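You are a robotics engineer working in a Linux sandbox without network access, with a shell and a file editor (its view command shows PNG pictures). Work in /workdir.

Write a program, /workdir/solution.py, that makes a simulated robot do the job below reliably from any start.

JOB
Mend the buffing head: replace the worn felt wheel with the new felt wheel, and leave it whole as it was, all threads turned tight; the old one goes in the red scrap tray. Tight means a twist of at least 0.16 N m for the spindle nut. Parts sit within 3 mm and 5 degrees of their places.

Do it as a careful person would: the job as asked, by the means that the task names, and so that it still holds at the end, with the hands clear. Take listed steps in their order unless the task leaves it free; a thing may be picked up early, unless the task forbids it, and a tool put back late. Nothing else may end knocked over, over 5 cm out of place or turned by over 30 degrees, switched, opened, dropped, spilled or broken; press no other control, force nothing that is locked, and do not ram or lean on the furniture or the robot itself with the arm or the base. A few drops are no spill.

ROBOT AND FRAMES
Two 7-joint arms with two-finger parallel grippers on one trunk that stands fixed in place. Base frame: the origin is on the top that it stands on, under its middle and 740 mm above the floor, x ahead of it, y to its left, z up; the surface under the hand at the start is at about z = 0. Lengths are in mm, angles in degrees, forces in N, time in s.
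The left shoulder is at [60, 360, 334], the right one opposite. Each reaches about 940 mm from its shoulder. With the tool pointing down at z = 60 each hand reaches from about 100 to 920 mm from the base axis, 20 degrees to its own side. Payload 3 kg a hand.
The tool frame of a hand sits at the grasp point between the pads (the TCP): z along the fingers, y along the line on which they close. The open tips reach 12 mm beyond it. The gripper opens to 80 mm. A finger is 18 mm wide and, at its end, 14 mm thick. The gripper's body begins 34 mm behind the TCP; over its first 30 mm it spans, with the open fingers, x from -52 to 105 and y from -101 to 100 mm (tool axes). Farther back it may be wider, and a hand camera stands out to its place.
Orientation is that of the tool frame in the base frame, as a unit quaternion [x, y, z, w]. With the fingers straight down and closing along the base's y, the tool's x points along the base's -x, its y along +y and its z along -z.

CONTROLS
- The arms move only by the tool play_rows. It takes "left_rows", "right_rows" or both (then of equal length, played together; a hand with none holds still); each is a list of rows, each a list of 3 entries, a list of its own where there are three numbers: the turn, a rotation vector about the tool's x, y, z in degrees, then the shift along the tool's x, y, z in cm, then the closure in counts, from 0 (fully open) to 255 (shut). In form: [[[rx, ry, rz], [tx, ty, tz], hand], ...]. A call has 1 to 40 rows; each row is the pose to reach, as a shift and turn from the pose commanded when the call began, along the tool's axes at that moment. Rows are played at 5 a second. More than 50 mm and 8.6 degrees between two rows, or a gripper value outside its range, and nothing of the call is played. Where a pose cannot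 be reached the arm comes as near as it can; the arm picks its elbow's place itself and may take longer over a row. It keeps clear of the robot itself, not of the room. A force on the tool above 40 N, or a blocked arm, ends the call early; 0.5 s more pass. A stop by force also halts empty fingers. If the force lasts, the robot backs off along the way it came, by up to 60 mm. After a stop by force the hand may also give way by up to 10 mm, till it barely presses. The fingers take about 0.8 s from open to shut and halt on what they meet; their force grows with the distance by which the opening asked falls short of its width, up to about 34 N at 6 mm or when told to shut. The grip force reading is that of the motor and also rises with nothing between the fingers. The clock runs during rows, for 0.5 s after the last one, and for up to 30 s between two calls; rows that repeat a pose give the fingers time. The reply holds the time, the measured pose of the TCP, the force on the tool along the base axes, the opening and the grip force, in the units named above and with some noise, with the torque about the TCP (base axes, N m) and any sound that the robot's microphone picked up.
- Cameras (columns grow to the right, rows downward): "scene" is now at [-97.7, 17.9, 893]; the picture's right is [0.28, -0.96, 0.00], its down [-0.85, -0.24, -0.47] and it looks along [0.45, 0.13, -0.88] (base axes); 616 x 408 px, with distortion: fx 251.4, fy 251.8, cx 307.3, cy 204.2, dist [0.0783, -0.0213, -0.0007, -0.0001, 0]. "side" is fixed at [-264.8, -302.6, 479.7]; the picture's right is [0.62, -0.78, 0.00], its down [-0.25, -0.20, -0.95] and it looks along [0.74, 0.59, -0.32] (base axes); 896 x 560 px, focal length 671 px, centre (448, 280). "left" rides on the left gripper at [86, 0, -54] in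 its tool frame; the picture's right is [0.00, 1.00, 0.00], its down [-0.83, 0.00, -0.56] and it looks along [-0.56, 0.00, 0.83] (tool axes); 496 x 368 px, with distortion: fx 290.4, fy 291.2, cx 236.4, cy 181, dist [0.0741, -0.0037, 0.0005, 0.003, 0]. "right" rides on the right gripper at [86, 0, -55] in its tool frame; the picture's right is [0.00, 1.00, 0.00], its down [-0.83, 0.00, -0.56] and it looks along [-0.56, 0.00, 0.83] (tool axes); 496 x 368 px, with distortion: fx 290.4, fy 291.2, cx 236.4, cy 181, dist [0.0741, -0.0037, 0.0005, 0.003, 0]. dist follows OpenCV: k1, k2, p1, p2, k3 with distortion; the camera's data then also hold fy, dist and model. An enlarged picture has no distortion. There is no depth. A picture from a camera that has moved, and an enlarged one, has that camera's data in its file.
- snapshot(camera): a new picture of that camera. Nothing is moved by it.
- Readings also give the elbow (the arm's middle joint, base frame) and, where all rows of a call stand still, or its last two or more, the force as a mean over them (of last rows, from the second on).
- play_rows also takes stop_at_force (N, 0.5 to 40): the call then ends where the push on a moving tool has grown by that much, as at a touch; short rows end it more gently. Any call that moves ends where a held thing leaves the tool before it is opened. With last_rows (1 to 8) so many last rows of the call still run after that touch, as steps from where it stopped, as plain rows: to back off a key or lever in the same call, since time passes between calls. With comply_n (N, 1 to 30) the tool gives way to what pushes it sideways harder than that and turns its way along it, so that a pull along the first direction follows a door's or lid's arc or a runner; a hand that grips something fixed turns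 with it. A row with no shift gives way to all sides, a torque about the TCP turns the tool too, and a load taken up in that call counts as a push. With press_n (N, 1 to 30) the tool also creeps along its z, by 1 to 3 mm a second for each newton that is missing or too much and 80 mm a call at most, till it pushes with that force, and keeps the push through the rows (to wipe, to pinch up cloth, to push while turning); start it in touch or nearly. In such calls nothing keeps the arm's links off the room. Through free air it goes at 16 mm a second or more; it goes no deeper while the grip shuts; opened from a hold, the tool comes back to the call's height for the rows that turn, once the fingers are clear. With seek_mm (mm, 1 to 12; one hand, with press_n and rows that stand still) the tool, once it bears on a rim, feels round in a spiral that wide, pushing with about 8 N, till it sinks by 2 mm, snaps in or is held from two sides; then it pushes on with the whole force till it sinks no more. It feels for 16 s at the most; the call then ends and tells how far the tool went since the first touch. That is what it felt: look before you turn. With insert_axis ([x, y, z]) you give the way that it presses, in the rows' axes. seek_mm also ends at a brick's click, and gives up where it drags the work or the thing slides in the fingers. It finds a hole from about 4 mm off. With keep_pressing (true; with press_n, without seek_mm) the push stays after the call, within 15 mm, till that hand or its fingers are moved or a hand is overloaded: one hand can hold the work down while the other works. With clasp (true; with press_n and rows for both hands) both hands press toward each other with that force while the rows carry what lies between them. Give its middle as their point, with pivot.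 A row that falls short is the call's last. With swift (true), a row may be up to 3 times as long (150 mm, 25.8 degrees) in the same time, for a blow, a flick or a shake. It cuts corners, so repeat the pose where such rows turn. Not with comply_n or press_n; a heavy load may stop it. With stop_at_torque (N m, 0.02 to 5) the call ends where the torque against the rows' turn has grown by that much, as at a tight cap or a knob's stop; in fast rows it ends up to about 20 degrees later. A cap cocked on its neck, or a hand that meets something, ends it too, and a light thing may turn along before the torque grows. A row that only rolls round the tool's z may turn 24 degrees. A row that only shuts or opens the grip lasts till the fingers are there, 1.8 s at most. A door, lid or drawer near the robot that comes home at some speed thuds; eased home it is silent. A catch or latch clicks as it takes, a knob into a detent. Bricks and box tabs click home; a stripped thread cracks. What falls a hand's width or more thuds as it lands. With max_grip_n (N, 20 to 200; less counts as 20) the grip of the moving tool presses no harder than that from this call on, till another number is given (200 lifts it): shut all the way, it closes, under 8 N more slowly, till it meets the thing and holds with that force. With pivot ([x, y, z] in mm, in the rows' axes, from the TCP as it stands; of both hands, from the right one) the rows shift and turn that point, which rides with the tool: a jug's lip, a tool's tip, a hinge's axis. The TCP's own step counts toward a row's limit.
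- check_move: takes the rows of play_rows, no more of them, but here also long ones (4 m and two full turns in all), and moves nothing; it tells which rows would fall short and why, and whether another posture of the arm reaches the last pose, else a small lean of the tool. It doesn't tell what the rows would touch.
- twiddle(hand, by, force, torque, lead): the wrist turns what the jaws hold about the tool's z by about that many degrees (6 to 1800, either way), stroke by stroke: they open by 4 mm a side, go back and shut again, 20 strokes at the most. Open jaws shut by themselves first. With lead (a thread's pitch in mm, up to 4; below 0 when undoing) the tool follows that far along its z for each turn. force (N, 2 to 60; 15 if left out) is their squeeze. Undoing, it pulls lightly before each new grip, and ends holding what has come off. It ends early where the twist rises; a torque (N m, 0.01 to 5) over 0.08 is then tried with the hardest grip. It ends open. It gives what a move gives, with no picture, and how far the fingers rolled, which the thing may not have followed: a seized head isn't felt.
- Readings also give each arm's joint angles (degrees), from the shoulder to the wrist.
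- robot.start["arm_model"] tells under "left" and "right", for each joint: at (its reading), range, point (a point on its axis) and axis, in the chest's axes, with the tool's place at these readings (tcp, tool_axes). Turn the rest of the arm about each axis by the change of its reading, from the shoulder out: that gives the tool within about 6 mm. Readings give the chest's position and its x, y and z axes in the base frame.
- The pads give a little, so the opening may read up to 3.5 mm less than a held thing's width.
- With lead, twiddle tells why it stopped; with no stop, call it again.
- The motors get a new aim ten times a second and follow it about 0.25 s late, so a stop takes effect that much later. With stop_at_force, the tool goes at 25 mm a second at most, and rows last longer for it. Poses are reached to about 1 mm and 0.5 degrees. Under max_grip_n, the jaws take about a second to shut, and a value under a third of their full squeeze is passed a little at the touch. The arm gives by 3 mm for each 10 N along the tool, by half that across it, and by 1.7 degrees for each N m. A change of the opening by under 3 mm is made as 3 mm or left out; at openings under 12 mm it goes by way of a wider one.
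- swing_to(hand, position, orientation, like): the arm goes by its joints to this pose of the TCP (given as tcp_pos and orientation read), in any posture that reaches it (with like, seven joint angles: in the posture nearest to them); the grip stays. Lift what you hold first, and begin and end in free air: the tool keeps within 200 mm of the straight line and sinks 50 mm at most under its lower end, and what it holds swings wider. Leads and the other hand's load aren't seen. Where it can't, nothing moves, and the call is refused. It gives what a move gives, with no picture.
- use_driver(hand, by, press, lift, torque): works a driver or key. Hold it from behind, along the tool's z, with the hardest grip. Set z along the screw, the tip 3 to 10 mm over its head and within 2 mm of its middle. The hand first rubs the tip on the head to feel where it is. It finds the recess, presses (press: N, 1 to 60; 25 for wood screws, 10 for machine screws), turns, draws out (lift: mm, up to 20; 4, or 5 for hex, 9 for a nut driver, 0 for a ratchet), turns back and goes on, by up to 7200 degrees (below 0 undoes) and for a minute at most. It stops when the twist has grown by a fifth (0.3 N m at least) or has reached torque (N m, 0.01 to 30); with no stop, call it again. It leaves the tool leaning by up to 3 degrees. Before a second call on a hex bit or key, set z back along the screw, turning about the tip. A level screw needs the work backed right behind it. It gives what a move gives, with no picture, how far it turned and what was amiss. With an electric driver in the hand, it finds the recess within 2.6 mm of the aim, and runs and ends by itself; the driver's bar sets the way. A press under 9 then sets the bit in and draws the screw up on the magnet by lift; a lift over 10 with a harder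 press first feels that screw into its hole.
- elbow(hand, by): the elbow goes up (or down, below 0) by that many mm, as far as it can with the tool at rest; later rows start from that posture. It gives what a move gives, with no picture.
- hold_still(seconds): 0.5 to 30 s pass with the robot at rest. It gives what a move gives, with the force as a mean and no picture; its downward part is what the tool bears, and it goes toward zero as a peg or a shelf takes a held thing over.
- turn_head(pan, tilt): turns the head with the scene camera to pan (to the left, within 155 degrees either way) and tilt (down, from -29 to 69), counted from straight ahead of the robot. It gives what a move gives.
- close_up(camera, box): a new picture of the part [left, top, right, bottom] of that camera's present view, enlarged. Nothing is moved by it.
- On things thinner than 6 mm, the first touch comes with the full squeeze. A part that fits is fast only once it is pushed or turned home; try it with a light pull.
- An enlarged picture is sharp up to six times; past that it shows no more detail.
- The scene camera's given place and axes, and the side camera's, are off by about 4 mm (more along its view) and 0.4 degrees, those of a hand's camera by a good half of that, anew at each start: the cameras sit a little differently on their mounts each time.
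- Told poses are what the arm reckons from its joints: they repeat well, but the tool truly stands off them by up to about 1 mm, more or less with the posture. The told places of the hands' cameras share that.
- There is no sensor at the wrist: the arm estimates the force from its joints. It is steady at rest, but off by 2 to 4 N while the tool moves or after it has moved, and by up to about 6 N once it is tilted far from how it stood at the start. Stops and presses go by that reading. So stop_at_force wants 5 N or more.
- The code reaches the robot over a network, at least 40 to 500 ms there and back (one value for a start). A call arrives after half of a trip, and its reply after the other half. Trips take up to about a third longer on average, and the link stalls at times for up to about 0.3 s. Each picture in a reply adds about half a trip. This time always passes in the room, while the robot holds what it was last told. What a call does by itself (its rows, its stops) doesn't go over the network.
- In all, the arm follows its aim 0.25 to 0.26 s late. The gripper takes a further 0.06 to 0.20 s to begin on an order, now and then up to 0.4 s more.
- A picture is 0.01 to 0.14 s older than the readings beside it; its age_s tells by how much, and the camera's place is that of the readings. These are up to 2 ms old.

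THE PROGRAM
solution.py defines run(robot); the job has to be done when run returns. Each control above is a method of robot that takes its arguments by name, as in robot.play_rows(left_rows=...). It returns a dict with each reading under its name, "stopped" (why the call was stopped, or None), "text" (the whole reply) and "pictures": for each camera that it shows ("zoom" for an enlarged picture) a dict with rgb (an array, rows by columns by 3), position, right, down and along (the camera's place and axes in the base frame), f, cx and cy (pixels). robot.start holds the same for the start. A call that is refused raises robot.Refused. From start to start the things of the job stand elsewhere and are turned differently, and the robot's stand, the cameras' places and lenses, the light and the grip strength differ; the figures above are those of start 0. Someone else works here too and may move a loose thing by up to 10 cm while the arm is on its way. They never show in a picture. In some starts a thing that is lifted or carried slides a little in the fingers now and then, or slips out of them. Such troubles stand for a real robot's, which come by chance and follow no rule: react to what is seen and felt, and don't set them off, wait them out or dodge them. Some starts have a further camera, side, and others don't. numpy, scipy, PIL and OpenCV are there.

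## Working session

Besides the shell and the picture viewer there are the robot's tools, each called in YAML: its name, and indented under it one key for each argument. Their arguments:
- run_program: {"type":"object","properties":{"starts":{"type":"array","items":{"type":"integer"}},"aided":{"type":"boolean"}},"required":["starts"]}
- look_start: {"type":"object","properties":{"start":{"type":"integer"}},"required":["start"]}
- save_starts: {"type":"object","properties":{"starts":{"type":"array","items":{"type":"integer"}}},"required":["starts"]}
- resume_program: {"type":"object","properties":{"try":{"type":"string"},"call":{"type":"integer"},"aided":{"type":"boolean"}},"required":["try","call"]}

Start 0 reads:
t: 0.0
left_tcp_pos: [429.1, 468.1, 437.3]
left_orientation: [0.0, 1.0, 0.0, 0.0]
left_force: [0.0, 0.0, 0.0]
left_ft_torque: [0.0, 0.0, 0.0]
left_gripper_width: 80.0
left_gripper_force: 0.0
left_joint angles: [-8.3, -32.0, -6.4, 134.1, -3.5, 77.7, -13.0]
left_elbow: [-37.9, 355.1, 645.2]
right_tcp_pos: [581.0, 26.0, 380.6]
right_orientation: [0.0, 1.0, 0.0, 0.0]
right_force: [0.0, 0.0, 0.0]
right_ft_torque: [0.0, 0.0, 0.0]
right_gripper_width: 80.0
right_gripper_force: 0.0
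right_joint angles: [32.4, 16.5, 4.9, 89.4, -1.4, 74.1, 37.4]
right_elbow: [199.0, -264.0, 614.0]
chest position: [-0.1, -0.0, 334.0]
chest axes: [[1.0, -0.0002, 0.0], [0.0002, 1.0, 0.0], [0.0, 0.0, 1.0]]
head pan, tilt: [16.1, 62.1]
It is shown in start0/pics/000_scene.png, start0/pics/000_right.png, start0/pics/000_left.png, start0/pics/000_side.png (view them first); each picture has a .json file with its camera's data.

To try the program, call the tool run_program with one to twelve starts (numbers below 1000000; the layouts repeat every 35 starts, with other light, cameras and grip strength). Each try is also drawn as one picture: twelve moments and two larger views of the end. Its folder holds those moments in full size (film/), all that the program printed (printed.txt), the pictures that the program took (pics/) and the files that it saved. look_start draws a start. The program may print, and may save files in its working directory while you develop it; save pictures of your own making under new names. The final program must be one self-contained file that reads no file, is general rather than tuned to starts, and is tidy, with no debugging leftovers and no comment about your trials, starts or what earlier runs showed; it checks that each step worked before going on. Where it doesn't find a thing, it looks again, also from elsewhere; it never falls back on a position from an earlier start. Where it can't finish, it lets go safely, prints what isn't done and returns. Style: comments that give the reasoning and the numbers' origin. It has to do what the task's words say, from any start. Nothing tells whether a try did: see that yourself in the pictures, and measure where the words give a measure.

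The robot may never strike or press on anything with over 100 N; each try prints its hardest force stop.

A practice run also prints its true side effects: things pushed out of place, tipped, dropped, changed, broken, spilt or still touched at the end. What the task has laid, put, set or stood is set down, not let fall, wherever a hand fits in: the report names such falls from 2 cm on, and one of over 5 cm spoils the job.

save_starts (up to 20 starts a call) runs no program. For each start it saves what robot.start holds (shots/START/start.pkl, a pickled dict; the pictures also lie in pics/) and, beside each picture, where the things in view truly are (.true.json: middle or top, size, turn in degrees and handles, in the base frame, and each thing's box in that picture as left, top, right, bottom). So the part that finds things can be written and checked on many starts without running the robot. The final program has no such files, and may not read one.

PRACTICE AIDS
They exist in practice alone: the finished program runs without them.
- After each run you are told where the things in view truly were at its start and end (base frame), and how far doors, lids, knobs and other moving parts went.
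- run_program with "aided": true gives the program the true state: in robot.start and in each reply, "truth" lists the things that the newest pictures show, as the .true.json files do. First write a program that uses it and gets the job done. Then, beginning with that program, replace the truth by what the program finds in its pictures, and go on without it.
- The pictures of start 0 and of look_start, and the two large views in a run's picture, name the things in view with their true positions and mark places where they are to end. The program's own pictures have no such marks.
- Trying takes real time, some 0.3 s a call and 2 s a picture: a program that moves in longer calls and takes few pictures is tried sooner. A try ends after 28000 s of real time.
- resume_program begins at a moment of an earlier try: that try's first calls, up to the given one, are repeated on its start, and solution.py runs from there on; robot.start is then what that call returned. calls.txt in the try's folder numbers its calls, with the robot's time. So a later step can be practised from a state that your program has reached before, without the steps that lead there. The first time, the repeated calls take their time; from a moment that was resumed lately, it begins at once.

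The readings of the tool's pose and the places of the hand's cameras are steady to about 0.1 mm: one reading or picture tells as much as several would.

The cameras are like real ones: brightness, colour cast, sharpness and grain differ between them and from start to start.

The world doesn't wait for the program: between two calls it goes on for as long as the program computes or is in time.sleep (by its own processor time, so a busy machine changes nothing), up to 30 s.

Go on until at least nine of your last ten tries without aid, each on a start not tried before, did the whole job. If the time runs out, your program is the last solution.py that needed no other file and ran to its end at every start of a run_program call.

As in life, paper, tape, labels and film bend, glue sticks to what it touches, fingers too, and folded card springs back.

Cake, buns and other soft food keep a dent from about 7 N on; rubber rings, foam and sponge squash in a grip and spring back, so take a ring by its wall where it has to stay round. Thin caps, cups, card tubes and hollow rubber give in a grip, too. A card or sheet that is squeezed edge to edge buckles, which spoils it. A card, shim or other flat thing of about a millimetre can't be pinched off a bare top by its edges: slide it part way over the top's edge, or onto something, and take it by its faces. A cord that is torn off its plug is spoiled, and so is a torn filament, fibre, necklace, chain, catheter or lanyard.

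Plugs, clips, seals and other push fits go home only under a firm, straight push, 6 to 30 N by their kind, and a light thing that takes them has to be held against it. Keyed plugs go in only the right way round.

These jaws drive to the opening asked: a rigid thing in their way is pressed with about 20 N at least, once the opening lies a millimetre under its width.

```bash
cd /workdir; ls -laR . | head -50; cat start0/pics/*.json; nproc; python3 -V; pip list 2>/dev/null
```

```text
.:
total 16
drwxr-xr-x  4 agent agent 4096 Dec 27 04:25 .
drwxr-xr-x 22 root  root  4096 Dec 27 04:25 ..
drwxr-xr-x  2 agent agent 4096 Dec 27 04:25 pics
drwxr-xr-x  3 agent agent 4096 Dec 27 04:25 start0

./pics:
total 8
drwxr-xr-x 2 agent agent 4096 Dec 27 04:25 .
drwxr-xr-x 4 agent agent 4096 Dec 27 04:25 ..

./start0:
total 12
drwxr-xr-x 3 agent agent 4096 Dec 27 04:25 .
drwxr-xr-x 4 agent agent 4096 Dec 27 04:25 ..
drwxr-xr-x 2 agent agent 4096 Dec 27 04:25 pics

./start0/pics:
total 1332
drwxr-xr-x 2 agent agent   4096 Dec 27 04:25 .
drwxr-xr-x 3 agent agent   4096 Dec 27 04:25 ..
-rw-r--r-- 1 agent agent    269 Jan  1  1970 000_left.json
-rw-r--r-- 1 agent agent 234521 Jan  1  1970 000_left.png
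-rw-r--r-- 1 agent agent    268 Jan  1  1970 000_right.json
-rw-r--r-- 1 agent agent 217395 Jan  1  1970 000_right.png
-rw-r--r-- 1 agent agent    274 Jan  1  1970 000_scene.json
-rw-r--r-- 1 agent agent 305087 Jan  1  1970 000_scene.png
-rw-r--r-- 1 agent agent    196 Jan  1  1970 000_side.json
-rw-r--r-- 1 agent agent 572567 Jan  1  1970 000_side.png
{"position": [343.0, 469.1, 490.9], "right": [0.0006, 1.0, 0.0007], "down": [0.8264, -0.0009, 0.5631], "along": [0.5631, 0.0002, -0.8264], "f": 290.4, "cx": 236.4, "cy": 181.0, "fy": 291.2, "dist": [0.0741, -0.0037, 0.0005, 0.003, 0], "model": "radial", "age_s": 0.047}{"position": [494.9, 26.7, 436.0], "right": [0.0004, 1.0, 0.0005], "down": [0.8267, -0.0006, 0.5626], "along": [0.5626, 0.0002, -0.8267], "f": 290.4, "cx": 236.4, "cy": 181.0, "fy": 291.2, "dist": [0.0741, -0.0037, 0.0005, 0.003, 0], "model": "radial", "age_s": 0.032}{"position": [-97.7, 17.9, 893.0], "right": [0.2763, -0.9611, 0.0], "down": [-0.8494, -0.2442, -0.4678], "along": [0.4496, 0.1293, -0.8838], "f": 251.4, "cx": 307.3, "cy": 204.2, "fy": 251.8, "dist": [0.0783, -0.0213, -0.0007, -0.0001, 0], "model": "radial", "age_s": 0.022}{"position": [-264.8, -302.6, 479.7], "right": [0.6211, -0.7838, 0.0], "down": [-0.2507, -0.1986, -0.9475], "along": [0.7426, 0.5884, -0.3198], "f": 670.8, "cx": 448.0, "cy": 280.0, "age_s": 0.04}2
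Python 3.13.15
```

View /workdir/start0/pics/000_scene.png

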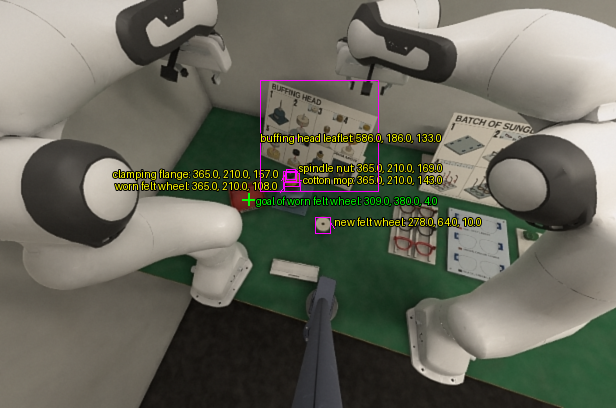

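View /workdir/start0/pics/000_right.png

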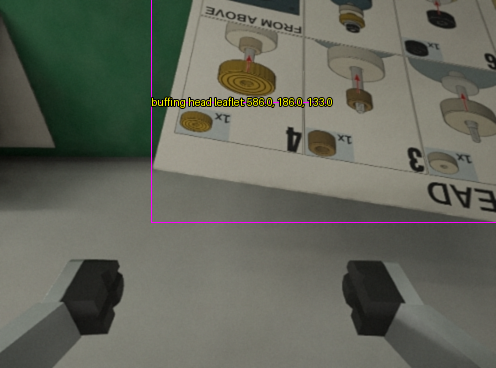

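View /workdir/start0/pics/000_left.png

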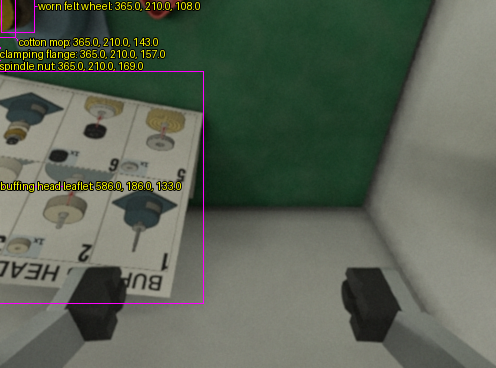

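View /workdir/start0/pics/000_side.png

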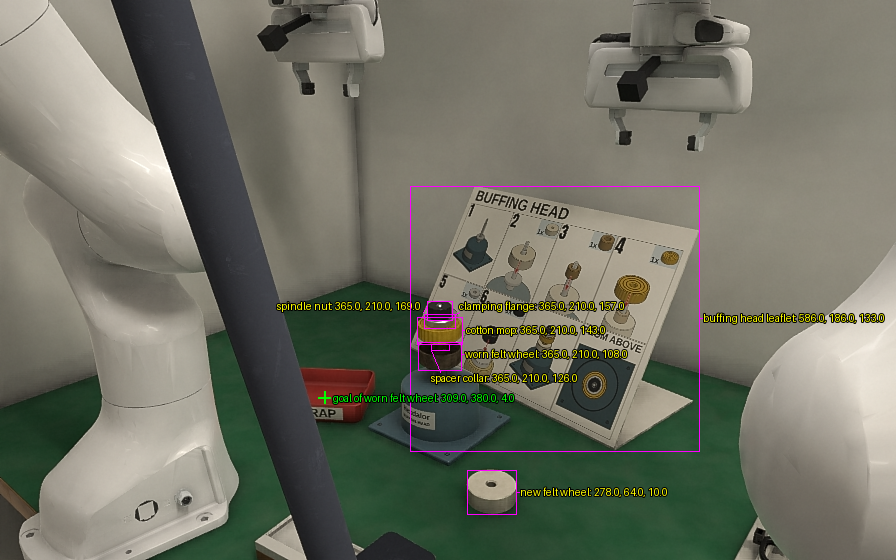

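save_starts:
  starts: [0,1,2,3,4,5,6,7,8,9,10,11,12,13,14,15,16,17,18,19]

```text
shots/0: start.pkl, pics/000_scene.true.json, pics/000_right.true.json, pics/000_left.true.json, pics/000_side.true.json
shots/1: start.pkl, pics/000_scene.true.json, pics/000_right.true.json, pics/000_left.true.json, pics/000_side.true.json
shots/2: start.pkl, pics/000_scene.true.json, pics/000_right.true.json, pics/000_left.true.json, pics/000_side.true.json
shots/3: start.pkl, pics/000_scene.true.json, pics/000_right.true.json, pics/000_left.true.json, pics/000_side.true.json
shots/4: start.pkl, pics/000_scene.true.json, pics/000_right.true.json, pics/000_left.true.json, pics/000_side.true.json
shots/5: start.pkl, pics/000_scene.true.json, pics/000_right.true.json, pics/000_left.true.json, pics/000_side.true.json
shots/6: start.pkl, pics/000_scene.true.json, pics/000_right.true.json, pics/000_left.true.json, pics/000_side.true.json
shots/7: start.pkl, pics/000_scene.true.json, pics/000_right.true.json, pics/000_left.true.json, pics/000_side.true.json
shots/8: start.pkl, pics/000_scene.true.json, pics/000_right.true.json, pics/000_left.true.json, pics/000_side.true.json
shots/9: start.pkl, pics/000_scene.true.json, pics/000_right.true.json, pics/000_left.true.json, pics/000_side.true.json
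shots/10: start.pkl, pics/000_scene.true.json, pics/000_right.true.json, pics/000_left.true.json, pics/000_side.true.json
shots/11: start.pkl, pics/000_scene.true.json, pics/000_right.true.json, pics/000_left.true.json, pics/000_side.true.json
shots/12: start.pkl, pics/000_scene.true.json, pics/000_right.true.json, pics/000_left.true.json, pics/000_side.true.json
shots/13: start.pkl, pics/000_scene.true.json, pics/000_right.true.json, pics/000_left.true.json, pics/000_side.true.json
shots/14: start.pkl, pics/000_scene.true.json, pics/000_right.true.json, pics/000_left.true.json, pics/000_side.true.json
shots/15: start.pkl, pics/000_scene.true.json, pics/000_right.true.json, pics/000_left.true.json, pics/000_side.true.json
shots/16: start.pkl, pics/000_scene.true.json, pics/000_right.true.json, pics/000_left.true.json, pics/000_side.true.json
shots/17: start.pkl, pics/000_scene.true.json, pics/000_right.true.json, pics/000_left.true.json, pics/000_side.true.json
shots/18: start.pkl, pics/000_scene.true.json, pics/000_right.true.json, pics/000_left.true.json, pics/000_side.true.json
shots/19: start.pkl, pics/000_scene.true.json, pics/000_right.true.json, pics/000_left.true.json, pics/000_side.true.json
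```

save_starts:
  starts: [20,21,22,23,24,25,26,27,28,29,30,31,32,33,34]

```text
shots/20: start.pkl, pics/000_scene.true.json, pics/000_right.true.json, pics/000_left.true.json, pics/000_side.true.json
shots/21: start.pkl, pics/000_scene.true.json, pics/000_right.true.json, pics/000_left.true.json, pics/000_side.true.json
shots/22: start.pkl, pics/000_scene.true.json, pics/000_right.true.json, pics/000_left.true.json, pics/000_side.true.json
shots/23: start.pkl, pics/000_scene.true.json, pics/000_right.true.json, pics/000_left.true.json, pics/000_side.true.json
shots/24: start.pkl, pics/000_scene.true.json, pics/000_right.true.json, pics/000_left.true.json, pics/000_side.true.json
shots/25: start.pkl, pics/000_scene.true.json, pics/000_right.true.json, pics/000_left.true.json, pics/000_side.true.json
shots/26: start.pkl, pics/000_scene.true.json, pics/000_right.true.json, pics/000_left.true.json, pics/000_side.true.json
shots/27: start.pkl, pics/000_scene.true.json, pics/000_right.true.json, pics/000_left.true.json, pics/000_side.true.json
shots/28: start.pkl, pics/000_scene.true.json, pics/000_right.true.json, pics/000_left.true.json, pics/000_side.true.json
shots/29: start.pkl, pics/000_scene.true.json, pics/000_right.true.json, pics/000_left.true.json, pics/000_side.true.json
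shots/30: start.pkl, pics/000_scene.true.json, pics/000_right.true.json, pics/000_left.true.json, pics/000_side.true.json
shots/31: start.pkl, pics/000_scene.true.json, pics/000_right.true.json, pics/000_left.true.json, pics/000_side.true.json
shots/32: start.pkl, pics/000_scene.true.json, pics/000_right.true.json, pics/000_left.true.json, pics/000_side.true.json
shots/33: start.pkl, pics/000_scene.true.json, pics/000_right.true.json, pics/000_left.true.json, pics/000_side.true.json
shots/34: start.pkl, pics/000_scene.true.json, pics/000_right.true.json, pics/000_left.true.json, pics/000_side.true.json
```

```bash
cd /workdir; ls -R shots/0; cat shots/0/pics/000_side.true.json; echo; cat shots/0/pics/000_scene.true.json; python3 -c "
import pickle
d=pickle.load(open('shots/0/start.pkl','rb'))
for k,v in d.items():
    if k=='pictures':
        for c,p in v.items(): print(c,{a:(b if a!='rgb' else b.shape) for a,b in p.items()})
    else: print(k,':',v)
"
```

```text
shots/0:
pics
start.pkl

shots/0/pics:
000_left.json
000_left.png
000_left.true.json
000_right.json
000_right.png
000_right.true.json
000_scene.json
000_scene.png
000_scene.true.json
000_side.json
000_side.png
000_side.true.json
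{"time_s": 0.0, "things": [{"name": "new felt wheel", "centre": [278.0, 64.0, 10.0], "size": [56.0, 56.0, 20.0], "yaw": 58.0, "tilt": 0, "foot_top_z": [0.0, 20.0], "box": [467, 470, 516, 514]}, {"name": "spacer collar", "centre": [365.0, 210.0, 126.0], "size": [24.0, 24.0, 16.0], "yaw": -90.0, "tilt": 0, "foot_top_z": [118.0, 134.0], "box": [431, 344, 449, 350]}, {"name": "cotton mop", "centre": [365.0, 210.0, 143.0], "size": [58.0, 58.0, 18.0], "yaw": -90.0, "tilt": 0, "foot_top_z": [134.0, 152.0], "box": [417, 317, 462, 344]}, {"name": "clamping flange", "centre": [365.0, 210.0, 157.0], "size": [40.0, 40.0, 9.0], "yaw": -90.0, "tilt": 0, "foot_top_z": [152.0, 161.0], "box": [424, 314, 455, 328]}, {"name": "spindle nut", "centre": [365.0, 210.0, 169.0], "size": [32.0, 32.0, 15.0], "yaw": -90.0, "tilt": 0, "foot_top_z": [162.0, 177.0], "box": [427, 301, 452, 320]}, {"name": "worn felt wheel", "centre": [365.0, 210.0, 108.0], "size": [56.0, 56.0, 20.0], "yaw": -90.0, "tilt": 0, "foot_top_z": [98.0, 118.0], "box": [418, 342, 461, 370]}, {"name": "red scrap tray", "top": [309.0, 380.0, 4.0], "size": [124.0, 104.0], "yaw": -57.0}, {"name": "buffing head leaflet", "centre": [586.0, 186.0, 133.0], "size": [420.0, 193.0, 265.0], "yaw": -100.0, "tilt": 0, "foot_top_z": [0.0, 265.0], "box": [410, 186, 699, 451]}]}
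{"time_s": 0.0, "things": [{"name": "new felt wheel", "centre": [278.0, 64.0, 10.0], "size": [56.0, 56.0, 20.0], "yaw": 58.0, "tilt": 0, "foot_top_z": [0.0, 20.0], "box": [315, 217, 330, 233]}, {"name": "spacer collar", "centre": [365.0, 210.0, 126.0], "size": [24.0, 24.0, 16.0], "yaw": -90.0, "tilt": 0, "foot_top_z": [118.0, 134.0]}, {"name": "cotton mop", "centre": [365.0, 210.0, 143.0], "size": [58.0, 58.0, 18.0], "yaw": -90.0, "tilt": 0, "foot_top_z": [134.0, 152.0], "box": [283, 171, 299, 186]}, {"name": "clamping flange", "centre": [365.0, 210.0, 157.0], "size": [40.0, 40.0, 9.0], "yaw": -90.0, "tilt": 0, "foot_top_z": [152.0, 161.0], "box": [285, 172, 296, 181]}, {"name": "spindle nut", "centre": [365.0, 210.0, 169.0], "size": [32.0, 32.0, 15.0], "yaw": -90.0, "tilt": 0, "foot_top_z": [162.0, 177.0], "box": [286, 169, 295, 179]}, {"name": "worn felt wheel", "centre": [365.0, 210.0, 108.0], "size": [56.0, 56.0, 20.0], "yaw": -90.0, "tilt": 0, "foot_top_z": [98.0, 118.0], "box": [284, 182, 300, 191]}, {"name": "red scrap tray", "top": [309.0, 380.0, 4.0], "size": [124.0, 104.0], "yaw": -57.0}, {"name": "buffing head leaflet", "centre": [586.0, 186.0, 133.0], "size": [420.0, 193.0, 265.0], "yaw": -100.0, "tilt": 0, "foot_top_z": [0.0, 265.0], "box": [260, 80, 378, 191]}]}stopped : None
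text : t: 0.0
left_tcp_pos: [429.1, 468.1, 437.3]
left_orientation: [0.0, 1.0, 0.0, 0.0]
left_force: [0.0, 0.0, 0.0]
left_ft_torque: [0.0, 0.0, 0.0]
left_gripper_width: 80.0
left_gripper_force: 0.0
left_joint angles: [-8.3, -32.0, -6.4, 134.1, -3.5, 77.7, -13.0]
left_elbow: [-37.9, 355.1, 645.2]
right_tcp_pos: [581.0, 26.0, 380.6]
right_orientation: [0.0, 1.0, 0.0, 0.0]
right_force: [0.0, 0.0, 0.0]
right_ft_torque: [0.0, 0.0, 0.0]
right_gripper_width: 80.0
right_gripper_force: 0.0
right_joint angles: [32.4, 16.5, 4.9, 89.4, -1.4, 74.1, 37.4]
right_elbow: [199.0, -264.0, 614.0]
chest position: [-0.1, -0.0, 334.0]
chest axes: [[1.0, -0.0002, 0.0], [0.0002, 1.0, 0.0], [0.0, 0.0, 1.0]]
head pan, tilt: [16.1, 62.1]
t : 0.0
left_tcp_pos : [429.1, 468.1, 437.3]
left_orientation : [0.0, 1.0, 0.0, 0.0]
left_force : [0.0, 0.0, 0.0]
left_ft_torque : [0.0, 0.0, 0.0]
left_gripper_width : 80.0
left_gripper_force : 0.0
left_joint angles : [-8.3, -32.0, -6.4, 134.1, -3.5, 77.7, -13.0]
left_elbow : [-37.9, 355.1, 645.2]
right_tcp_pos : [581.0, 26.0, 380.6]
right_orientation : [0.0, 1.0, 0.0, 0.0]
right_force : [0.0, 0.0, 0.0]
right_ft_torque : [0.0, 0.0, 0.0]
right_gripper_width : 80.0
right_gripper_force : 0.0
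right_joint angles : [32.4, 16.5, 4.9, 89.4, -1.4, 74.1, 37.4]
right_elbow : [199.0, -264.0, 614.0]
chest position : [-0.1, -0.0, 334.0]
chest axes : [[1.0, -0.0002, 0.0], [0.0002, 1.0, 0.0], [0.0, 0.0, 1.0]]
head pan, tilt : [16.1, 62.1]
scene {'position': array([-97.7,  17.9, 893. ]), 'right': array([ 0.2763, -0.9611,  0.    ]), 'down': array([-0.8494, -0.2442, -0.4678]), 'along': array([ 0.4496,  0.1293, -0.8838]), 'f': 251.4, 'cx': 307.3, 'cy': 204.2, 'fy': 251.8, 'dist': array([ 0.0783, -0.0213, -0.0007, -0.0001,  0.    ]), 'model': 'radial', 'age_s': 0.022, 'rgb': (408, 616, 3)}
right {'position': array([494.9,  26.7, 436. ]), 'right': array([4.e-04, 1.e+00, 5.e-04]), 'down': array([ 8.267e-01, -6.000e-04,  5.626e-01]), 'along': array([ 5.626e-01,  2.000e-04, -8.267e-01]), 'f': 290.4, 'cx': 236.4, 'cy': 181.0, 'fy': 291.2, 'dist': array([ 0.0741, -0.0037,  0.0005,  0.003 ,  0.    ]), 'model': 'radial', 'age_s': 0.032, 'rgb': (368, 496, 3)}
left {'position': array([343. , 469.1, 490.9]), 'right': array([6.e-04, 1.e+00, 7.e-04]), 'down': array([ 0.8264, -0.0009,  0.5631]), 'along': array([ 5.631e-01,  2.000e-04, -8.264e-01]), 'f': 290.4, 'cx': 236.4, 'cy': 181.0, 'fy': 291.2, 'dist': array([ 0.0741, -0.0037,  0.0005,  0.003 ,  0.    ]), 'model': 'radial', 'age_s': 0.047, 'rgb': (368, 496, 3)}
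side {'position': array([-264.8, -302.6,  479.7]), 'right': array([ 0.6211, -0.7838,  0.    ]), 'down': array([-0.2507, -0.1986, -0.9475]), 'along': array([ 0.7426,  0.5884, -0.3198]), 'f': 670.8, 'cx': 448.0, 'cy': 280.0, 'age_s': 0.04, 'rgb': (560, 896, 3)}
arm_model : {'left': {'at': [-8.29, -32.02, -6.44, 134.15, -3.5, 77.72, -13.04], 'range': [[-164.0, 164.0], [-99.0, 99.0], [-164.0, 164.0], [6.0, 174.0], [-164.0, 164.0], [-33.0, 179.0], [-209.0, 119.0]], 'point': [[60.0, 360.0, 0.0], [60.0, 360.0, 0.0], [-105.8, 335.8, 268.0], [-38.4, 355.0, 311.4], [343.2, 448.4, 310.3], [343.2, 448.4, 310.3], [428.9, 468.2, 203.3]], 'axis': [[0.0, 0.0, -1.0], [-0.1442, 0.9895, 0.0], [0.5247, 0.0765, -0.8479], [-0.2374, 0.9696, -0.0595], [-0.9521, -0.2201, 0.2125], [-0.2252, 0.9743, 0.0001], [-0.0002, -0.0002, 1.0]], 'slides': [False, False, False, False, False, False, False], 'tcp': [428.9, 468.2, 103.3], 'tool_axes': [[-1.0, 0.0004, -0.0002], [0.0004, 1.0, 0.0002], [0.0002, 0.0002, -1.0]]}, 'right': {'at': [32.37, 16.53, 4.87, 89.43, -1.43, 74.11, 37.43], 'range': [[-164.0, 164.0], [-99.0, 99.0], [-164.0, 164.0], [6.0, 174.0], [-164.0, 164.0], [-33.0, 179.0], [-209.0, 119.0]], 'point': [[60.0, -360.0, 0.0], [60.0, -360.0, 0.0], [135.9, -311.9, 303.0], [198.7, -263.8, 279.6], [511.2, -27.3, 253.7], [511.2, -27.3, 253.7], [581.1, 26.2, 146.7]], 'axis': [[0.0, 0.0, 1.0], [-0.5353, 0.8446, 0.0], [0.2403, 0.1523, 0.9587], [-0.6021, 0.7981, 0.0241], [0.7638, 0.5845, -0.2739], [-0.6077, 0.7942, 0.0001], [-0.0002, 0.0, -1.0]], 'slides': [False, False, False, False, False, False, False], 'tcp': [581.1, 26.2, 46.7], 'tool_axes': [[-1.0, 0.0002, 0.0002], [0.0002, 1.0, 0.0], [-0.0002, 0.0, -1.0]]}}
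```

```bash
cd /workdir; cat > tab.py <<'E'
import pickle,json,glob,os
for s in range(35):
    d=pickle.load(open(f'shots/{s}/start.pkl','rb'))
    T={}
    for f in glob.glob(f'shots/{s}/pics/*.true.json'):
        for t in json.load(open(f))['things']: T[t['name']]=t
    print(s,list(d['pictures']),d['head pan, tilt'],'L',d['left_tcp_pos'],'R',d['right_tcp_pos'],d['chest position'], d['left_orientation'],d['right_orientation'])
    print('    ',' | '.join(f"{k}:{[int(x) for x in (t.get('centre') or t.get('top'))]} {[int(x) for x in t['size']]} {int(t['yaw'])}" for k,t in T.items()))
E
python3 tab.py
```

```text
0 ['scene', 'right', 'left', 'side'] [16.1, 62.1] L [429.1, 468.1, 437.3] R [581.0, 26.0, 380.6] [-0.1, -0.0, 334.0] [0.0, 1.0, 0.0, 0.0] [0.0, 1.0, 0.0, 0.0]
     new felt wheel:[278, 64, 10] [56, 56, 20] 58 | spacer collar:[365, 210, 126] [24, 24, 16] -90 | cotton mop:[365, 210, 143] [58, 58, 18] -90 | clamping flange:[365, 210, 157] [40, 40, 9] -90 | spindle nut:[365, 210, 169] [32, 32, 15] -90 | worn felt wheel:[365, 210, 108] [56, 56, 20] -90 | red scrap tray:[309, 380, 4] [124, 104] -57 | buffing head leaflet:[586, 186, 133] [420, 193, 265] -100
1 ['scene', 'right', 'left', 'side'] [20.8, 62.4] L [359.5, 533.9, 393.3] R [479.9, 70.2, 376.5] [-0.1, 0.0, 333.9] [0.0, 1.0, 0.0, 0.0] [0.0, 1.0, -0.001, 0.001]
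     new felt wheel:[273, 8, 10] [56, 56, 20] 54 | spacer collar:[365, 210, 126] [24, 24, 16] -90 | cotton mop:[365, 210, 143] [58, 58, 18] -90 | clamping flange:[365, 210, 157] [40, 40, 9] -90 | spindle nut:[365, 210, 169] [32, 32, 15] -90 | worn felt wheel:[365, 210, 108] [56, 56, 20] -90 | red scrap tray:[221, 274, 4] [124, 104] -104 | buffing head leaflet:[582, 107, 133] [420, 193, 265] -95
2 ['scene', 'right', 'left', 'side'] [24.7, 58.5] L [410.2, 532.5, 404.8] R [481.7, 56.4, 381.7] [-0.0, 0.0, 334.1] [0.0, 1.0, 0.0, 0.0] [0.0, 1.0, 0.0, 0.0]
     new felt wheel:[430, 29, 10] [56, 56, 20] 131 | spacer collar:[365, 210, 126] [24, 24, 16] -90 | cotton mop:[365, 210, 143] [58, 58, 18] -90 | clamping flange:[365, 210, 157] [40, 40, 9] -90 | spindle nut:[365, 210, 169] [32, 32, 15] -90 | worn felt wheel:[365, 210, 108] [56, 56, 20] -90 | red scrap tray:[314, 439, 15] [130, 110, 30] -95 | buffing head leaflet:[606, 95, 133] [420, 193, 265] -89
3 ['scene', 'right', 'left', 'side'] [39.5, 62.6] L [440.1, 507.1, 384.5] R [407.4, 49.3, 465.6] [0.0, -0.0, 334.0] [0.0, 1.0, 0.0, 0.0] [0.0, 1.0, 0.0, 0.0]
     new felt wheel:[221, 169, 10] [56, 56, 20] 82 | spacer collar:[365, 210, 126] [24, 24, 16] -90 | cotton mop:[365, 210, 143] [58, 58, 18] -90 | clamping flange:[365, 210, 157] [40, 40, 9] -90 | spindle nut:[365, 210, 169] [32, 32, 15] -90 | worn felt wheel:[365, 210, 108] [56, 56, 20] -90 | red scrap tray:[357, 416, 15] [130, 110, 30] -66 | buffing head leaflet:[597, 219, 133] [420, 193, 265] -94
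4 ['scene', 'right', 'left', 'side'] [30.6, 62.3] L [348.1, 464.2, 452.6] R [481.0, 64.9, 394.4] [0.1, -0.0, 334.1] [0.001, 1.0, 0.0, 0.0] [0.001, 1.0, -0.001, -0.001]
     new felt wheel:[249, 88, 10] [56, 56, 20] 88 | spacer collar:[365, 210, 126] [24, 24, 16] -90 | cotton mop:[365, 210, 143] [58, 58, 18] -90 | clamping flange:[365, 210, 157] [40, 40, 9] -90 | spindle nut:[365, 210, 169] [32, 32, 15] -90 | worn felt wheel:[365, 210, 108] [56, 56, 20] -90 | red scrap tray:[259, 353, 4] [124, 104] -128 | buffing head leaflet:[554, 135, 133] [420, 193, 265] -96
5 ['scene', 'right', 'left', 'side'] [16.4, 58.5] L [385.7, 400.8, 433.8] R [481.5, 59.6, 414.1] [-0.0, 0.1, 334.0] [0.001, 1.0, 0.0, 0.0] [0.0, 1.0, 0.0, 0.0]
     new felt wheel:[431, 18, 10] [56, 56, 20] -96 | spacer collar:[365, 210, 126] [24, 24, 16] -90 | cotton mop:[365, 210, 143] [58, 58, 18] -90 | clamping flange:[365, 210, 157] [40, 40, 9] -90 | spindle nut:[365, 210, 169] [32, 32, 15] -90 | worn felt wheel:[365, 210, 108] [56, 56, 20] -90 | red scrap tray:[334, 413, 15] [130, 110, 30] -69 | buffing head leaflet:[621, 139, 133] [420, 193, 265] -92
6 ['scene', 'right', 'left', 'side'] [24.2, 61.5] L [392.5, 537.5, 392.1] R [530.9, 1.9, 367.4] [0.3, 0.1, 334.0] [0.0, 1.0, 0.0, 0.0] [0.0, 1.0, 0.0, 0.0]
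     new felt wheel:[263, -5, 10] [56, 56, 20] -39 | spacer collar:[365, 210, 126] [24, 24, 16] -90 | cotton mop:[365, 210, 143] [58, 58, 18] -90 | clamping flange:[365, 210, 157] [40, 40, 9] -90 | spindle nut:[365, 210, 169] [32, 32, 15] -90 | worn felt wheel:[365, 210, 108] [56, 56, 20] -90 | red scrap tray:[294, 420, 15] [130, 110, 30] -128 | buffing head leaflet:[603, 116, 133] [420, 193, 265] -98 | brown sunglass front:[429, -265, 24] [141, 47, 12] -90
7 ['scene', 'right', 'left', 'side'] [38.9, 64.2] L [331.4, 420.9, 459.9] R [482.8, 47.5, 382.0] [-0.1, 0.0, 334.0] [0.001, 1.0, -0.001, -0.001] [0.0, 1.0, 0.0, 0.0]
     new felt wheel:[221, 83, 10] [56, 56, 20] 65 | spacer collar:[365, 210, 126] [24, 24, 16] -90 | cotton mop:[365, 210, 143] [58, 58, 18] -90 | clamping flange:[365, 210, 157] [40, 40, 9] -90 | spindle nut:[365, 210, 169] [32, 32, 15] -90 | worn felt wheel:[365, 210, 108] [56, 56, 20] -90 | red scrap tray:[283, 383, 4] [124, 104] -113 | buffing head leaflet:[557, 156, 133] [420, 193, 265] -98
8 ['scene', 'right', 'left', 'side'] [24.6, 59.1] L [386.5, 549.4, 431.1] R [481.4, 57.7, 399.3] [0.2, 0.0, 334.0] [0.0, 1.0, 0.0, 0.0] [0.0, 1.0, 0.0, 0.0]
     new felt wheel:[324, -19, 10] [56, 56, 20] -54 | spacer collar:[365, 210, 126] [24, 24, 16] -90 | cotton mop:[365, 210, 143] [58, 58, 18] -90 | clamping flange:[365, 210, 157] [40, 40, 9] -90 | spindle nut:[365, 210, 169] [32, 32, 15] -90 | worn felt wheel:[365, 210, 108] [56, 56, 20] -90 | red scrap tray:[284, 435, 4] [124, 104] -90 | buffing head leaflet:[587, 142, 133] [420, 193, 265] -97
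9 ['scene', 'right', 'left', 'side'] [17.0, 59.5] L [413.1, 529.8, 380.3] R [482.2, 54.8, 418.5] [0.0, 0.1, 334.1] [0.0, 1.0, 0.0, 0.0] [0.0, 1.0, 0.0, 0.0]
     new felt wheel:[353, 55, 10] [56, 56, 20] 128 | spacer collar:[365, 210, 126] [24, 24, 16] -90 | cotton mop:[365, 210, 143] [58, 58, 18] -90 | clamping flange:[365, 210, 157] [40, 40, 9] -90 | spindle nut:[365, 210, 169] [32, 32, 15] -90 | worn felt wheel:[365, 210, 108] [56, 56, 20] -90 | red scrap tray:[392, 453, 15] [130, 110, 30] -74 | buffing head leaflet:[585, 113, 133] [420, 193, 265] -88
10 ['scene', 'right', 'left', 'side'] [23.8, 59.5] L [395.6, 457.4, 459.5] R [407.3, 52.2, 455.0] [-0.0, 0.1, 333.9] [0.001, 1.0, -0.001, 0.002] [0.0, 1.0, 0.0, 0.0]
     new felt wheel:[368, 75, 10] [56, 56, 20] -173 | spacer collar:[365, 210, 126] [24, 24, 16] -90 | cotton mop:[365, 210, 143] [58, 58, 18] -90 | clamping flange:[365, 210, 157] [40, 40, 9] -90 | spindle nut:[365, 210, 169] [32, 32, 15] -90 | worn felt wheel:[365, 210, 108] [56, 56, 20] -90 | red scrap tray:[334, 409, 4] [124, 104] -121 | buffing head leaflet:[599, 159, 133] [420, 193, 265] -82
11 ['scene', 'right', 'left', 'side'] [18.8, 60.1] L [400.7, 428.4, 396.2] R [479.7, 76.4, 454.1] [-0.1, 0.1, 334.1] [-0.001, 1.0, -0.001, 0.0] [0.001, 1.0, 0.001, 0.0]
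     new felt wheel:[352, 33, 10] [56, 56, 20] -46 | spacer collar:[365, 210, 126] [24, 24, 16] -90 | cotton mop:[365, 210, 143] [58, 58, 18] -90 | clamping flange:[365, 210, 157] [40, 40, 9] -90 | spindle nut:[365, 210, 169] [32, 32, 15] -90 | worn felt wheel:[365, 210, 108] [56, 56, 20] -90 | red scrap tray:[369, 454, 15] [130, 110, 30] -71 | buffing head leaflet:[588, 332, 133] [420, 193, 265] -92
12 ['scene', 'right', 'left', 'side'] [43.2, 51.1] L [332.4, 425.6, 466.8] R [475.9, 93.1, 464.4] [-0.1, 0.1, 334.0] [0.0, 1.0, 0.0, 0.0] [0.0, 1.0, 0.0, 0.0]
     new felt wheel:[358, 83, 10] [56, 56, 20] -39 | spacer collar:[365, 210, 126] [24, 24, 16] -90 | cotton mop:[365, 210, 143] [58, 58, 18] -90 | clamping flange:[365, 210, 157] [40, 40, 9] -90 | spindle nut:[365, 210, 169] [32, 32, 15] -90 | worn felt wheel:[365, 210, 108] [56, 56, 20] -90 | red scrap tray:[337, 400, 4] [124, 104] -68 | buffing head leaflet:[572, 255, 133] [420, 193, 265] -83
13 ['scene', 'right', 'left', 'side'] [30.5, 62.4] L [468.2, 509.7, 417.5] R [408.8, 33.0, 463.5] [-0.0, 0.1, 333.9] [-0.001, 1.0, 0.0, 0.0] [0.0, 1.0, -0.001, -0.001]
     new felt wheel:[258, 49, 10] [56, 56, 20] 144 | spacer collar:[365, 210, 126] [24, 24, 16] -90 | cotton mop:[365, 210, 143] [58, 58, 18] -90 | clamping flange:[365, 210, 157] [40, 40, 9] -90 | spindle nut:[365, 210, 169] [32, 32, 15] -90 | worn felt wheel:[365, 210, 108] [56, 56, 20] -90 | red scrap tray:[384, 393, 15] [130, 110, 30] -100 | buffing head leaflet:[601, 285, 133] [420, 193, 265] -84
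14 ['scene', 'right', 'left', 'side'] [16.9, 59.4] L [350.5, 431.8, 458.0] R [481.6, 58.3, 431.5] [-0.0, -0.1, 334.0] [0.0, 1.0, 0.0, 0.0] [0.0, 1.0, 0.001, 0.0]
     new felt wheel:[303, 4, 10] [56, 56, 20] 34 | spacer collar:[365, 210, 126] [24, 24, 16] -90 | cotton mop:[365, 210, 143] [58, 58, 18] -90 | clamping flange:[365, 210, 157] [40, 40, 9] -90 | spindle nut:[365, 210, 169] [32, 32, 15] -90 | worn felt wheel:[365, 210, 108] [56, 56, 20] -90 | red scrap tray:[314, 407, 4] [124, 104] -80 | buffing head leaflet:[552, 139, 133] [420, 193, 265] -101
15 ['scene', 'right', 'left', 'side'] [17.4, 61.1] L [431.3, 515.5, 368.5] R [483.7, 34.9, 462.9] [-0.0, 0.1, 333.8] [0.0, 1.0, 0.0, 0.0] [0.0, 1.0, 0.0, 0.0]
     new felt wheel:[301, 86, 10] [56, 56, 20] -136 | spacer collar:[365, 210, 126] [24, 24, 16] -90 | cotton mop:[365, 210, 143] [58, 58, 18] -90 | clamping flange:[365, 210, 157] [40, 40, 9] -90 | spindle nut:[365, 210, 169] [32, 32, 15] -90 | worn felt wheel:[365, 210, 108] [56, 56, 20] -90 | red scrap tray:[364, 399, 15] [130, 110, 30] -105 | buffing head leaflet:[601, 292, 133] [420, 193, 265] -83
16 ['scene', 'right', 'left', 'side'] [45.4, 68.8] L [432.9, 537.1, 358.2] R [485.2, 1.5, 437.0] [0.1, 0.1, 334.0] [0.0, 1.0, 0.0, 0.0] [-0.001, 1.0, 0.0, 0.001]
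     new felt wheel:[327, 69, 10] [56, 56, 20] 103 | cotton mop:[365, 210, 143] [58, 58, 18] -90 | clamping flange:[365, 210, 157] [40, 40, 9] -90 | spindle nut:[365, 210, 169] [32, 32, 15] -90 | worn felt wheel:[365, 210, 108] [56, 56, 20] -90 | red scrap tray:[355, 417, 15] [130, 110, 30] -82 | buffing head leaflet:[581, 252, 133] [420, 193, 265] -101
17 ['scene', 'right', 'left', 'side'] [38.3, 67.1] L [399.7, 539.9, 426.7] R [583.7, 40.9, 409.4] [0.1, 0.0, 334.0] [0.0, 1.0, 0.0, 0.0] [0.0, 1.0, 0.0, 0.0]
     new felt wheel:[276, 122, 10] [56, 56, 20] 137 | spacer collar:[265, 260, 126] [24, 24, 16] -90 | cotton mop:[265, 260, 143] [58, 58, 18] -90 | clamping flange:[265, 260, 157] [40, 40, 9] -90 | spindle nut:[265, 260, 169] [32, 32, 15] -90 | worn felt wheel:[265, 260, 108] [56, 56, 20] -90 | red scrap tray:[131, 160, 4] [124, 104] 34 | buffing head leaflet:[467, 383, 133] [420, 193, 265] -81
18 ['scene', 'right', 'left', 'side'] [32.4, 61.6] L [404.9, 501.7, 454.1] R [478.8, 77.6, 401.3] [0.1, 0.1, 333.8] [0.001, 1.0, 0.0, 0.0] [0.0, 1.0, 0.0, 0.0]
     new felt wheel:[270, 72, 10] [56, 56, 20] 11 | spacer collar:[365, 210, 126] [24, 24, 16] -90 | cotton mop:[365, 210, 143] [58, 58, 18] -90 | clamping flange:[365, 210, 157] [40, 40, 9] -90 | spindle nut:[365, 210, 169] [32, 32, 15] -90 | worn felt wheel:[365, 210, 108] [56, 56, 20] -90 | red scrap tray:[350, 425, 4] [124, 104] -118 | buffing head leaflet:[615, 108, 133] [420, 193, 265] -90
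19 ['scene', 'right', 'left', 'side'] [22.8, 60.6] L [404.9, 536.4, 423.4] R [478.3, 79.3, 431.0] [0.0, 0.0, 334.2] [0.001, 1.0, 0.0, 0.0] [-0.002, 1.0, -0.003, 0.002]
     new felt wheel:[310, 66, 10] [56, 56, 20] 135 | spacer collar:[365, 210, 126] [24, 24, 16] -90 | cotton mop:[365, 210, 143] [58, 58, 18] -90 | clamping flange:[365, 210, 157] [40, 40, 9] -90 | spindle nut:[365, 210, 169] [32, 32, 15] -90 | worn felt wheel:[365, 210, 108] [56, 56, 20] -90 | red scrap tray:[370, 423, 15] [130, 110, 30] -60 | buffing head leaflet:[588, 240, 133] [420, 193, 265] -89
20 ['scene', 'right', 'left', 'side'] [35.4, 62.5] L [367.1, 506.9, 411.0] R [485.0, 8.9, 460.8] [-0.0, 0.1, 334.0] [0.001, 1.0, 0.0, 0.0] [0.0, 1.0, 0.0, 0.0]
     new felt wheel:[258, 92, 10] [56, 56, 20] 155 | spacer collar:[365, 210, 126] [24, 24, 16] -90 | cotton mop:[365, 210, 143] [58, 58, 18] -90 | clamping flange:[365, 210, 157] [40, 40, 9] -90 | spindle nut:[365, 210, 169] [32, 32, 15] -90 | worn felt wheel:[365, 210, 108] [56, 56, 20] -90 | red scrap tray:[368, 428, 15] [130, 110, 30] -80 | buffing head leaflet:[573, 129, 133] [420, 193, 265] -95
21 ['scene', 'right', 'left', 'side'] [28.3, 58.6] L [417.0, 554.4, 417.2] R [408.0, 40.2, 459.9] [0.1, -0.3, 334.0] [0.0, 1.0, 0.0, 0.0] [-0.001, 1.0, 0.0, 0.001]
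     new felt wheel:[320, 31, 10] [56, 56, 20] 122 | spacer collar:[365, 260, 126] [24, 24, 16] -90 | cotton mop:[365, 260, 143] [58, 58, 18] -90 | clamping flange:[365, 260, 157] [40, 40, 9] -90 | spindle nut:[365, 260, 169] [32, 32, 15] -90 | worn felt wheel:[365, 260, 108] [56, 56, 20] -90 | red scrap tray:[339, 434, 15] [130, 110, 30] -80 | buffing head leaflet:[562, 204, 133] [420, 193, 265] -88
22 ['scene', 'right', 'left', 'side'] [30.0, 63.1] L [418.8, 555.7, 359.7] R [479.8, 71.1, 383.7] [0.0, 0.1, 334.0] [0.0, 1.0, 0.0, 0.0] [0.0, 1.0, 0.0, 0.0]
     new felt wheel:[187, 195, 10] [56, 56, 20] -34 | spacer collar:[365, 210, 126] [24, 24, 16] -90 | cotton mop:[365, 210, 143] [58, 58, 18] -90 | clamping flange:[365, 210, 157] [40, 40, 9] -90 | spindle nut:[365, 210, 169] [32, 32, 15] -90 | worn felt wheel:[365, 210, 108] [56, 56, 20] -90 | red scrap tray:[365, 372, 15] [130, 110, 30] -90 | buffing head leaflet:[595, 234, 133] [420, 193, 265] -83
23 ['scene', 'right', 'left', 'side'] [28.8, 61.2] L [463.2, 520.8, 463.6] R [554.2, 79.0, 357.8] [-0.1, -0.1, 334.0] [0.0, 1.0, 0.0, 0.0] [0.0, 1.0, 0.0, 0.0]
     new felt wheel:[302, 69, 10] [56, 56, 20] 90 | spacer collar:[365, 210, 126] [24, 24, 16] -90 | cotton mop:[365, 210, 143] [58, 58, 18] -90 | clamping flange:[365, 210, 157] [40, 40, 9] -90 | spindle nut:[365, 210, 169] [32, 32, 15] -90 | worn felt wheel:[365, 210, 108] [56, 56, 20] -90 | red scrap tray:[289, 438, 4] [124, 104] -87 | buffing head leaflet:[591, 189, 133] [420, 193, 265] -90
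24 ['scene', 'right', 'left', 'side'] [47.8, 65.5] L [403.2, 537.2, 372.4] R [477.9, 81.8, 417.2] [-0.1, -0.1, 334.2] [0.001, 1.0, 0.0, -0.001] [0.0, 1.0, 0.0, -0.001]
     new felt wheel:[263, 58, 10] [56, 56, 20] -138 | spacer collar:[365, 210, 126] [24, 24, 16] -90 | cotton mop:[365, 210, 143] [58, 58, 18] -90 | clamping flange:[365, 210, 157] [40, 40, 9] -90 | spindle nut:[365, 210, 169] [32, 32, 15] -90 | worn felt wheel:[365, 210, 108] [56, 56, 20] -90 | red scrap tray:[287, 384, 15] [130, 110, 30] -115 | buffing head leaflet:[558, 291, 133] [420, 193, 265] -78
25 ['scene', 'right', 'left', 'side'] [16.9, 63.6] L [456.6, 476.1, 390.4] R [512.0, 95.0, 394.9] [0.1, 0.2, 334.0] [-0.001, 1.0, -0.002, 0.0] [0.0, 1.0, 0.0, 0.0]
     new felt wheel:[213, -53, 10] [56, 56, 20] 28 | spacer collar:[365, 210, 126] [24, 24, 16] -90 | cotton mop:[365, 210, 143] [58, 58, 18] -90 | clamping flange:[365, 210, 157] [40, 40, 9] -90 | spindle nut:[365, 210, 169] [32, 32, 15] -90 | worn felt wheel:[365, 210, 108] [56, 56, 20] -90 | red scrap tray:[324, 428, 15] [130, 110, 30] -111 | buffing head leaflet:[574, 246, 133] [420, 193, 265] -77
26 ['scene', 'right', 'left', 'side'] [52.6, 50.2] L [358.3, 512.5, 426.0] R [484.8, 23.1, 383.0] [0.1, 0.1, 334.0] [-0.001, 1.0, -0.001, 0.0] [0.0, 1.0, 0.001, 0.001]
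     new felt wheel:[347, 92, 10] [56, 56, 20] -33 | spacer collar:[365, 210, 126] [24, 24, 16] -90 | cotton mop:[365, 210, 143] [58, 58, 18] -90 | clamping flange:[365, 210, 157] [40, 40, 9] -90 | spindle nut:[365, 210, 169] [32, 32, 15] -90 | worn felt wheel:[365, 210, 108] [56, 56, 20] -90 | red scrap tray:[370, 414, 15] [130, 110, 30] -83 | buffing head leaflet:[574, 230, 133] [420, 193, 265] -94
27 ['scene', 'right', 'left', 'side'] [24.6, 61.2] L [391.7, 492.1, 429.4] R [480.5, 67.5, 392.2] [-0.1, -0.1, 334.0] [0.0, 1.0, 0.0, 0.0] [0.0, 1.0, 0.0, 0.0]
     new felt wheel:[318, 17, 10] [56, 56, 20] -48 | spacer collar:[365, 210, 126] [24, 24, 16] -90 | cotton mop:[365, 210, 143] [58, 58, 18] -90 | clamping flange:[365, 210, 157] [40, 40, 9] -90 | spindle nut:[365, 210, 169] [32, 32, 15] -90 | worn felt wheel:[365, 210, 108] [56, 56, 20] -90 | red scrap tray:[275, 353, 4] [124, 104] -70 | buffing head leaflet:[593, 241, 133] [420, 193, 265] -83
28 ['scene', 'right', 'left', 'side'] [30.2, 62.3] L [419.4, 505.4, 462.7] R [531.3, 66.0, 396.3] [-0.2, 0.1, 333.9] [0.0, 1.0, 0.001, 0.001] [0.001, 1.0, -0.001, 0.0]
     new felt wheel:[331, -25, 10] [56, 56, 20] 21 | spacer collar:[365, 210, 126] [24, 24, 16] -90 | cotton mop:[365, 210, 143] [58, 58, 18] -90 | clamping flange:[365, 210, 157] [40, 40, 9] -90 | spindle nut:[365, 210, 169] [32, 32, 15] -90 | worn felt wheel:[365, 210, 108] [56, 56, 20] -90 | red scrap tray:[242, 321, 4] [124, 104] -121 | buffing head leaflet:[613, 159, 133] [420, 193, 265] -87
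29 ['scene', 'right', 'left', 'side'] [26.8, 61.7] L [448.2, 515.1, 414.3] R [407.5, 46.6, 462.5] [-0.2, -0.1, 333.7] [0.0, 1.0, 0.0, 0.0] [0.0, 1.0, 0.001, 0.001]
     new felt wheel:[292, 70, 10] [56, 56, 20] 117 | spacer collar:[365, 210, 126] [24, 24, 16] -90 | cotton mop:[365, 210, 143] [58, 58, 18] -90 | clamping flange:[365, 210, 157] [40, 40, 9] -90 | spindle nut:[365, 210, 169] [32, 32, 15] -90 | worn felt wheel:[365, 210, 108] [56, 56, 20] -90 | red scrap tray:[310, 387, 15] [130, 110, 30] -85 | buffing head leaflet:[570, 281, 133] [420, 193, 265] -77
30 ['scene', 'right', 'left', 'side'] [28.7, 59.2] L [366.8, 436.3, 420.1] R [536.8, 14.3, 404.4] [0.1, 0.0, 333.9] [0.0, 1.0, 0.0, 0.0] [-0.002, 1.0, 0.001, 0.002]
     new felt wheel:[206, 114, 10] [56, 56, 20] -112 | spacer collar:[365, 260, 126] [24, 24, 16] -90 | cotton mop:[365, 260, 143] [58, 58, 18] -90 | clamping flange:[365, 260, 157] [40, 40, 9] -90 | spindle nut:[365, 260, 169] [32, 32, 15] -90 | worn felt wheel:[365, 260, 108] [56, 56, 20] -90 | red scrap tray:[304, 471, 15] [130, 110, 30] -124 | buffing head leaflet:[557, 231, 133] [420, 193, 265] -103
31 ['scene', 'right', 'left', 'side'] [24.9, 63.2] L [382.4, 454.7, 404.3] R [561.2, 12.5, 391.4] [0.2, -0.1, 334.0] [0.0, 1.0, 0.0, 0.0] [0.0, 1.0, 0.0, 0.0]
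     new felt wheel:[209, 64, 10] [56, 56, 20] -113 | spacer collar:[365, 210, 126] [24, 24, 16] -90 | cotton mop:[365, 210, 143] [58, 58, 18] -90 | clamping flange:[365, 210, 157] [40, 40, 9] -90 | spindle nut:[365, 210, 169] [32, 32, 15] -90 | worn felt wheel:[365, 210, 108] [56, 56, 20] -90 | red scrap tray:[289, 395, 15] [130, 110, 30] -94 | buffing head leaflet:[549, 119, 133] [420, 193, 265] -94
32 ['scene', 'right', 'left', 'side'] [21.2, 61.5] L [365.4, 563.6, 437.7] R [479.8, 69.6, 411.2] [0.1, -0.0, 334.1] [0.0, 1.0, 0.0, 0.0] [0.0, 1.0, 0.0, 0.0]
     new felt wheel:[185, 71, 10] [56, 56, 20] 179 | spacer collar:[365, 210, 126] [24, 24, 16] -90 | cotton mop:[365, 210, 143] [58, 58, 18] -90 | clamping flange:[365, 210, 157] [40, 40, 9] -90 | spindle nut:[365, 210, 169] [32, 32, 15] -90 | worn felt wheel:[365, 210, 108] [56, 56, 20] -90 | red scrap tray:[335, 371, 4] [124, 104] -87 | buffing head leaflet:[553, 298, 133] [420, 193, 265] -85
33 ['scene', 'right', 'left', 'side'] [27.5, 60.6] L [399.0, 547.9, 465.5] R [479.8, 77.1, 406.1] [-0.1, 0.1, 334.1] [0.0, 1.0, -0.001, 0.001] [0.001, 1.0, 0.001, 0.001]
     new felt wheel:[355, 36, 10] [56, 56, 20] -63 | spacer collar:[365, 210, 126] [24, 24, 16] -90 | cotton mop:[365, 210, 143] [58, 58, 18] -90 | clamping flange:[365, 210, 157] [40, 40, 9] -90 | spindle nut:[365, 210, 169] [32, 32, 15] -90 | worn felt wheel:[365, 210, 108] [56, 56, 20] -90 | red scrap tray:[278, 381, 4] [124, 104] -126 | buffing head leaflet:[613, 133, 133] [420, 193, 265] -95
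34 ['scene', 'right', 'left', 'side'] [24.9, 59.4] L [446.7, 470.7, 410.8] R [558.1, 34.5, 457.2] [-0.0, -0.1, 334.1] [0.002, 1.0, 0.001, -0.001] [0.0, 1.0, 0.0, 0.0]
     new felt wheel:[445, -44, 10] [56, 56, 20] -54 | spacer collar:[365, 210, 126] [24, 24, 16] -90 | cotton mop:[365, 210, 143] [58, 58, 18] -90 | clamping flange:[365, 210, 157] [40, 40, 9] -90 | spindle nut:[365, 210, 169] [32, 32, 15] -90 | worn felt wheel:[365, 210, 108] [56, 56, 20] -90 | red scrap tray:[289, 436, 15] [130, 110, 30] -110 | buffing head leaflet:[588, 304, 133] [420, 193, 265] -86
```

```bash
cd /workdir; mkdir -p v; cat > mont.py <<'E'
import pickle,sys,numpy as np,cv2
cam=sys.argv[1]; ss=[int(x) for x in sys.argv[3:]]
ims=[]
for s in ss:
    d=pickle.load(open(f'shots/{s}/start.pkl','rb'))
    im=d['pictures'][cam]['rgb'][:,:,::-1].copy()
    im=cv2.resize(im,(616,408))
    cv2.putText(im,str(s),(5,25),0,0.9,(0,255,255),2)
    ims.append(im)
while len(ims)%3: ims.append(np.zeros_like(ims[0]))
cv2.imwrite(sys.argv[2],np.vstack([np.hstack(ims[i:i+3]) for i in range(0,len(ims),3)]))
E
python3 mont.py scene v/a.png 1 2 3 12 16 17 21 26 30; python3 mont.py side v/b.png 1 2 3 12 16 17 21 26 30
```

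```text
(no output)
```

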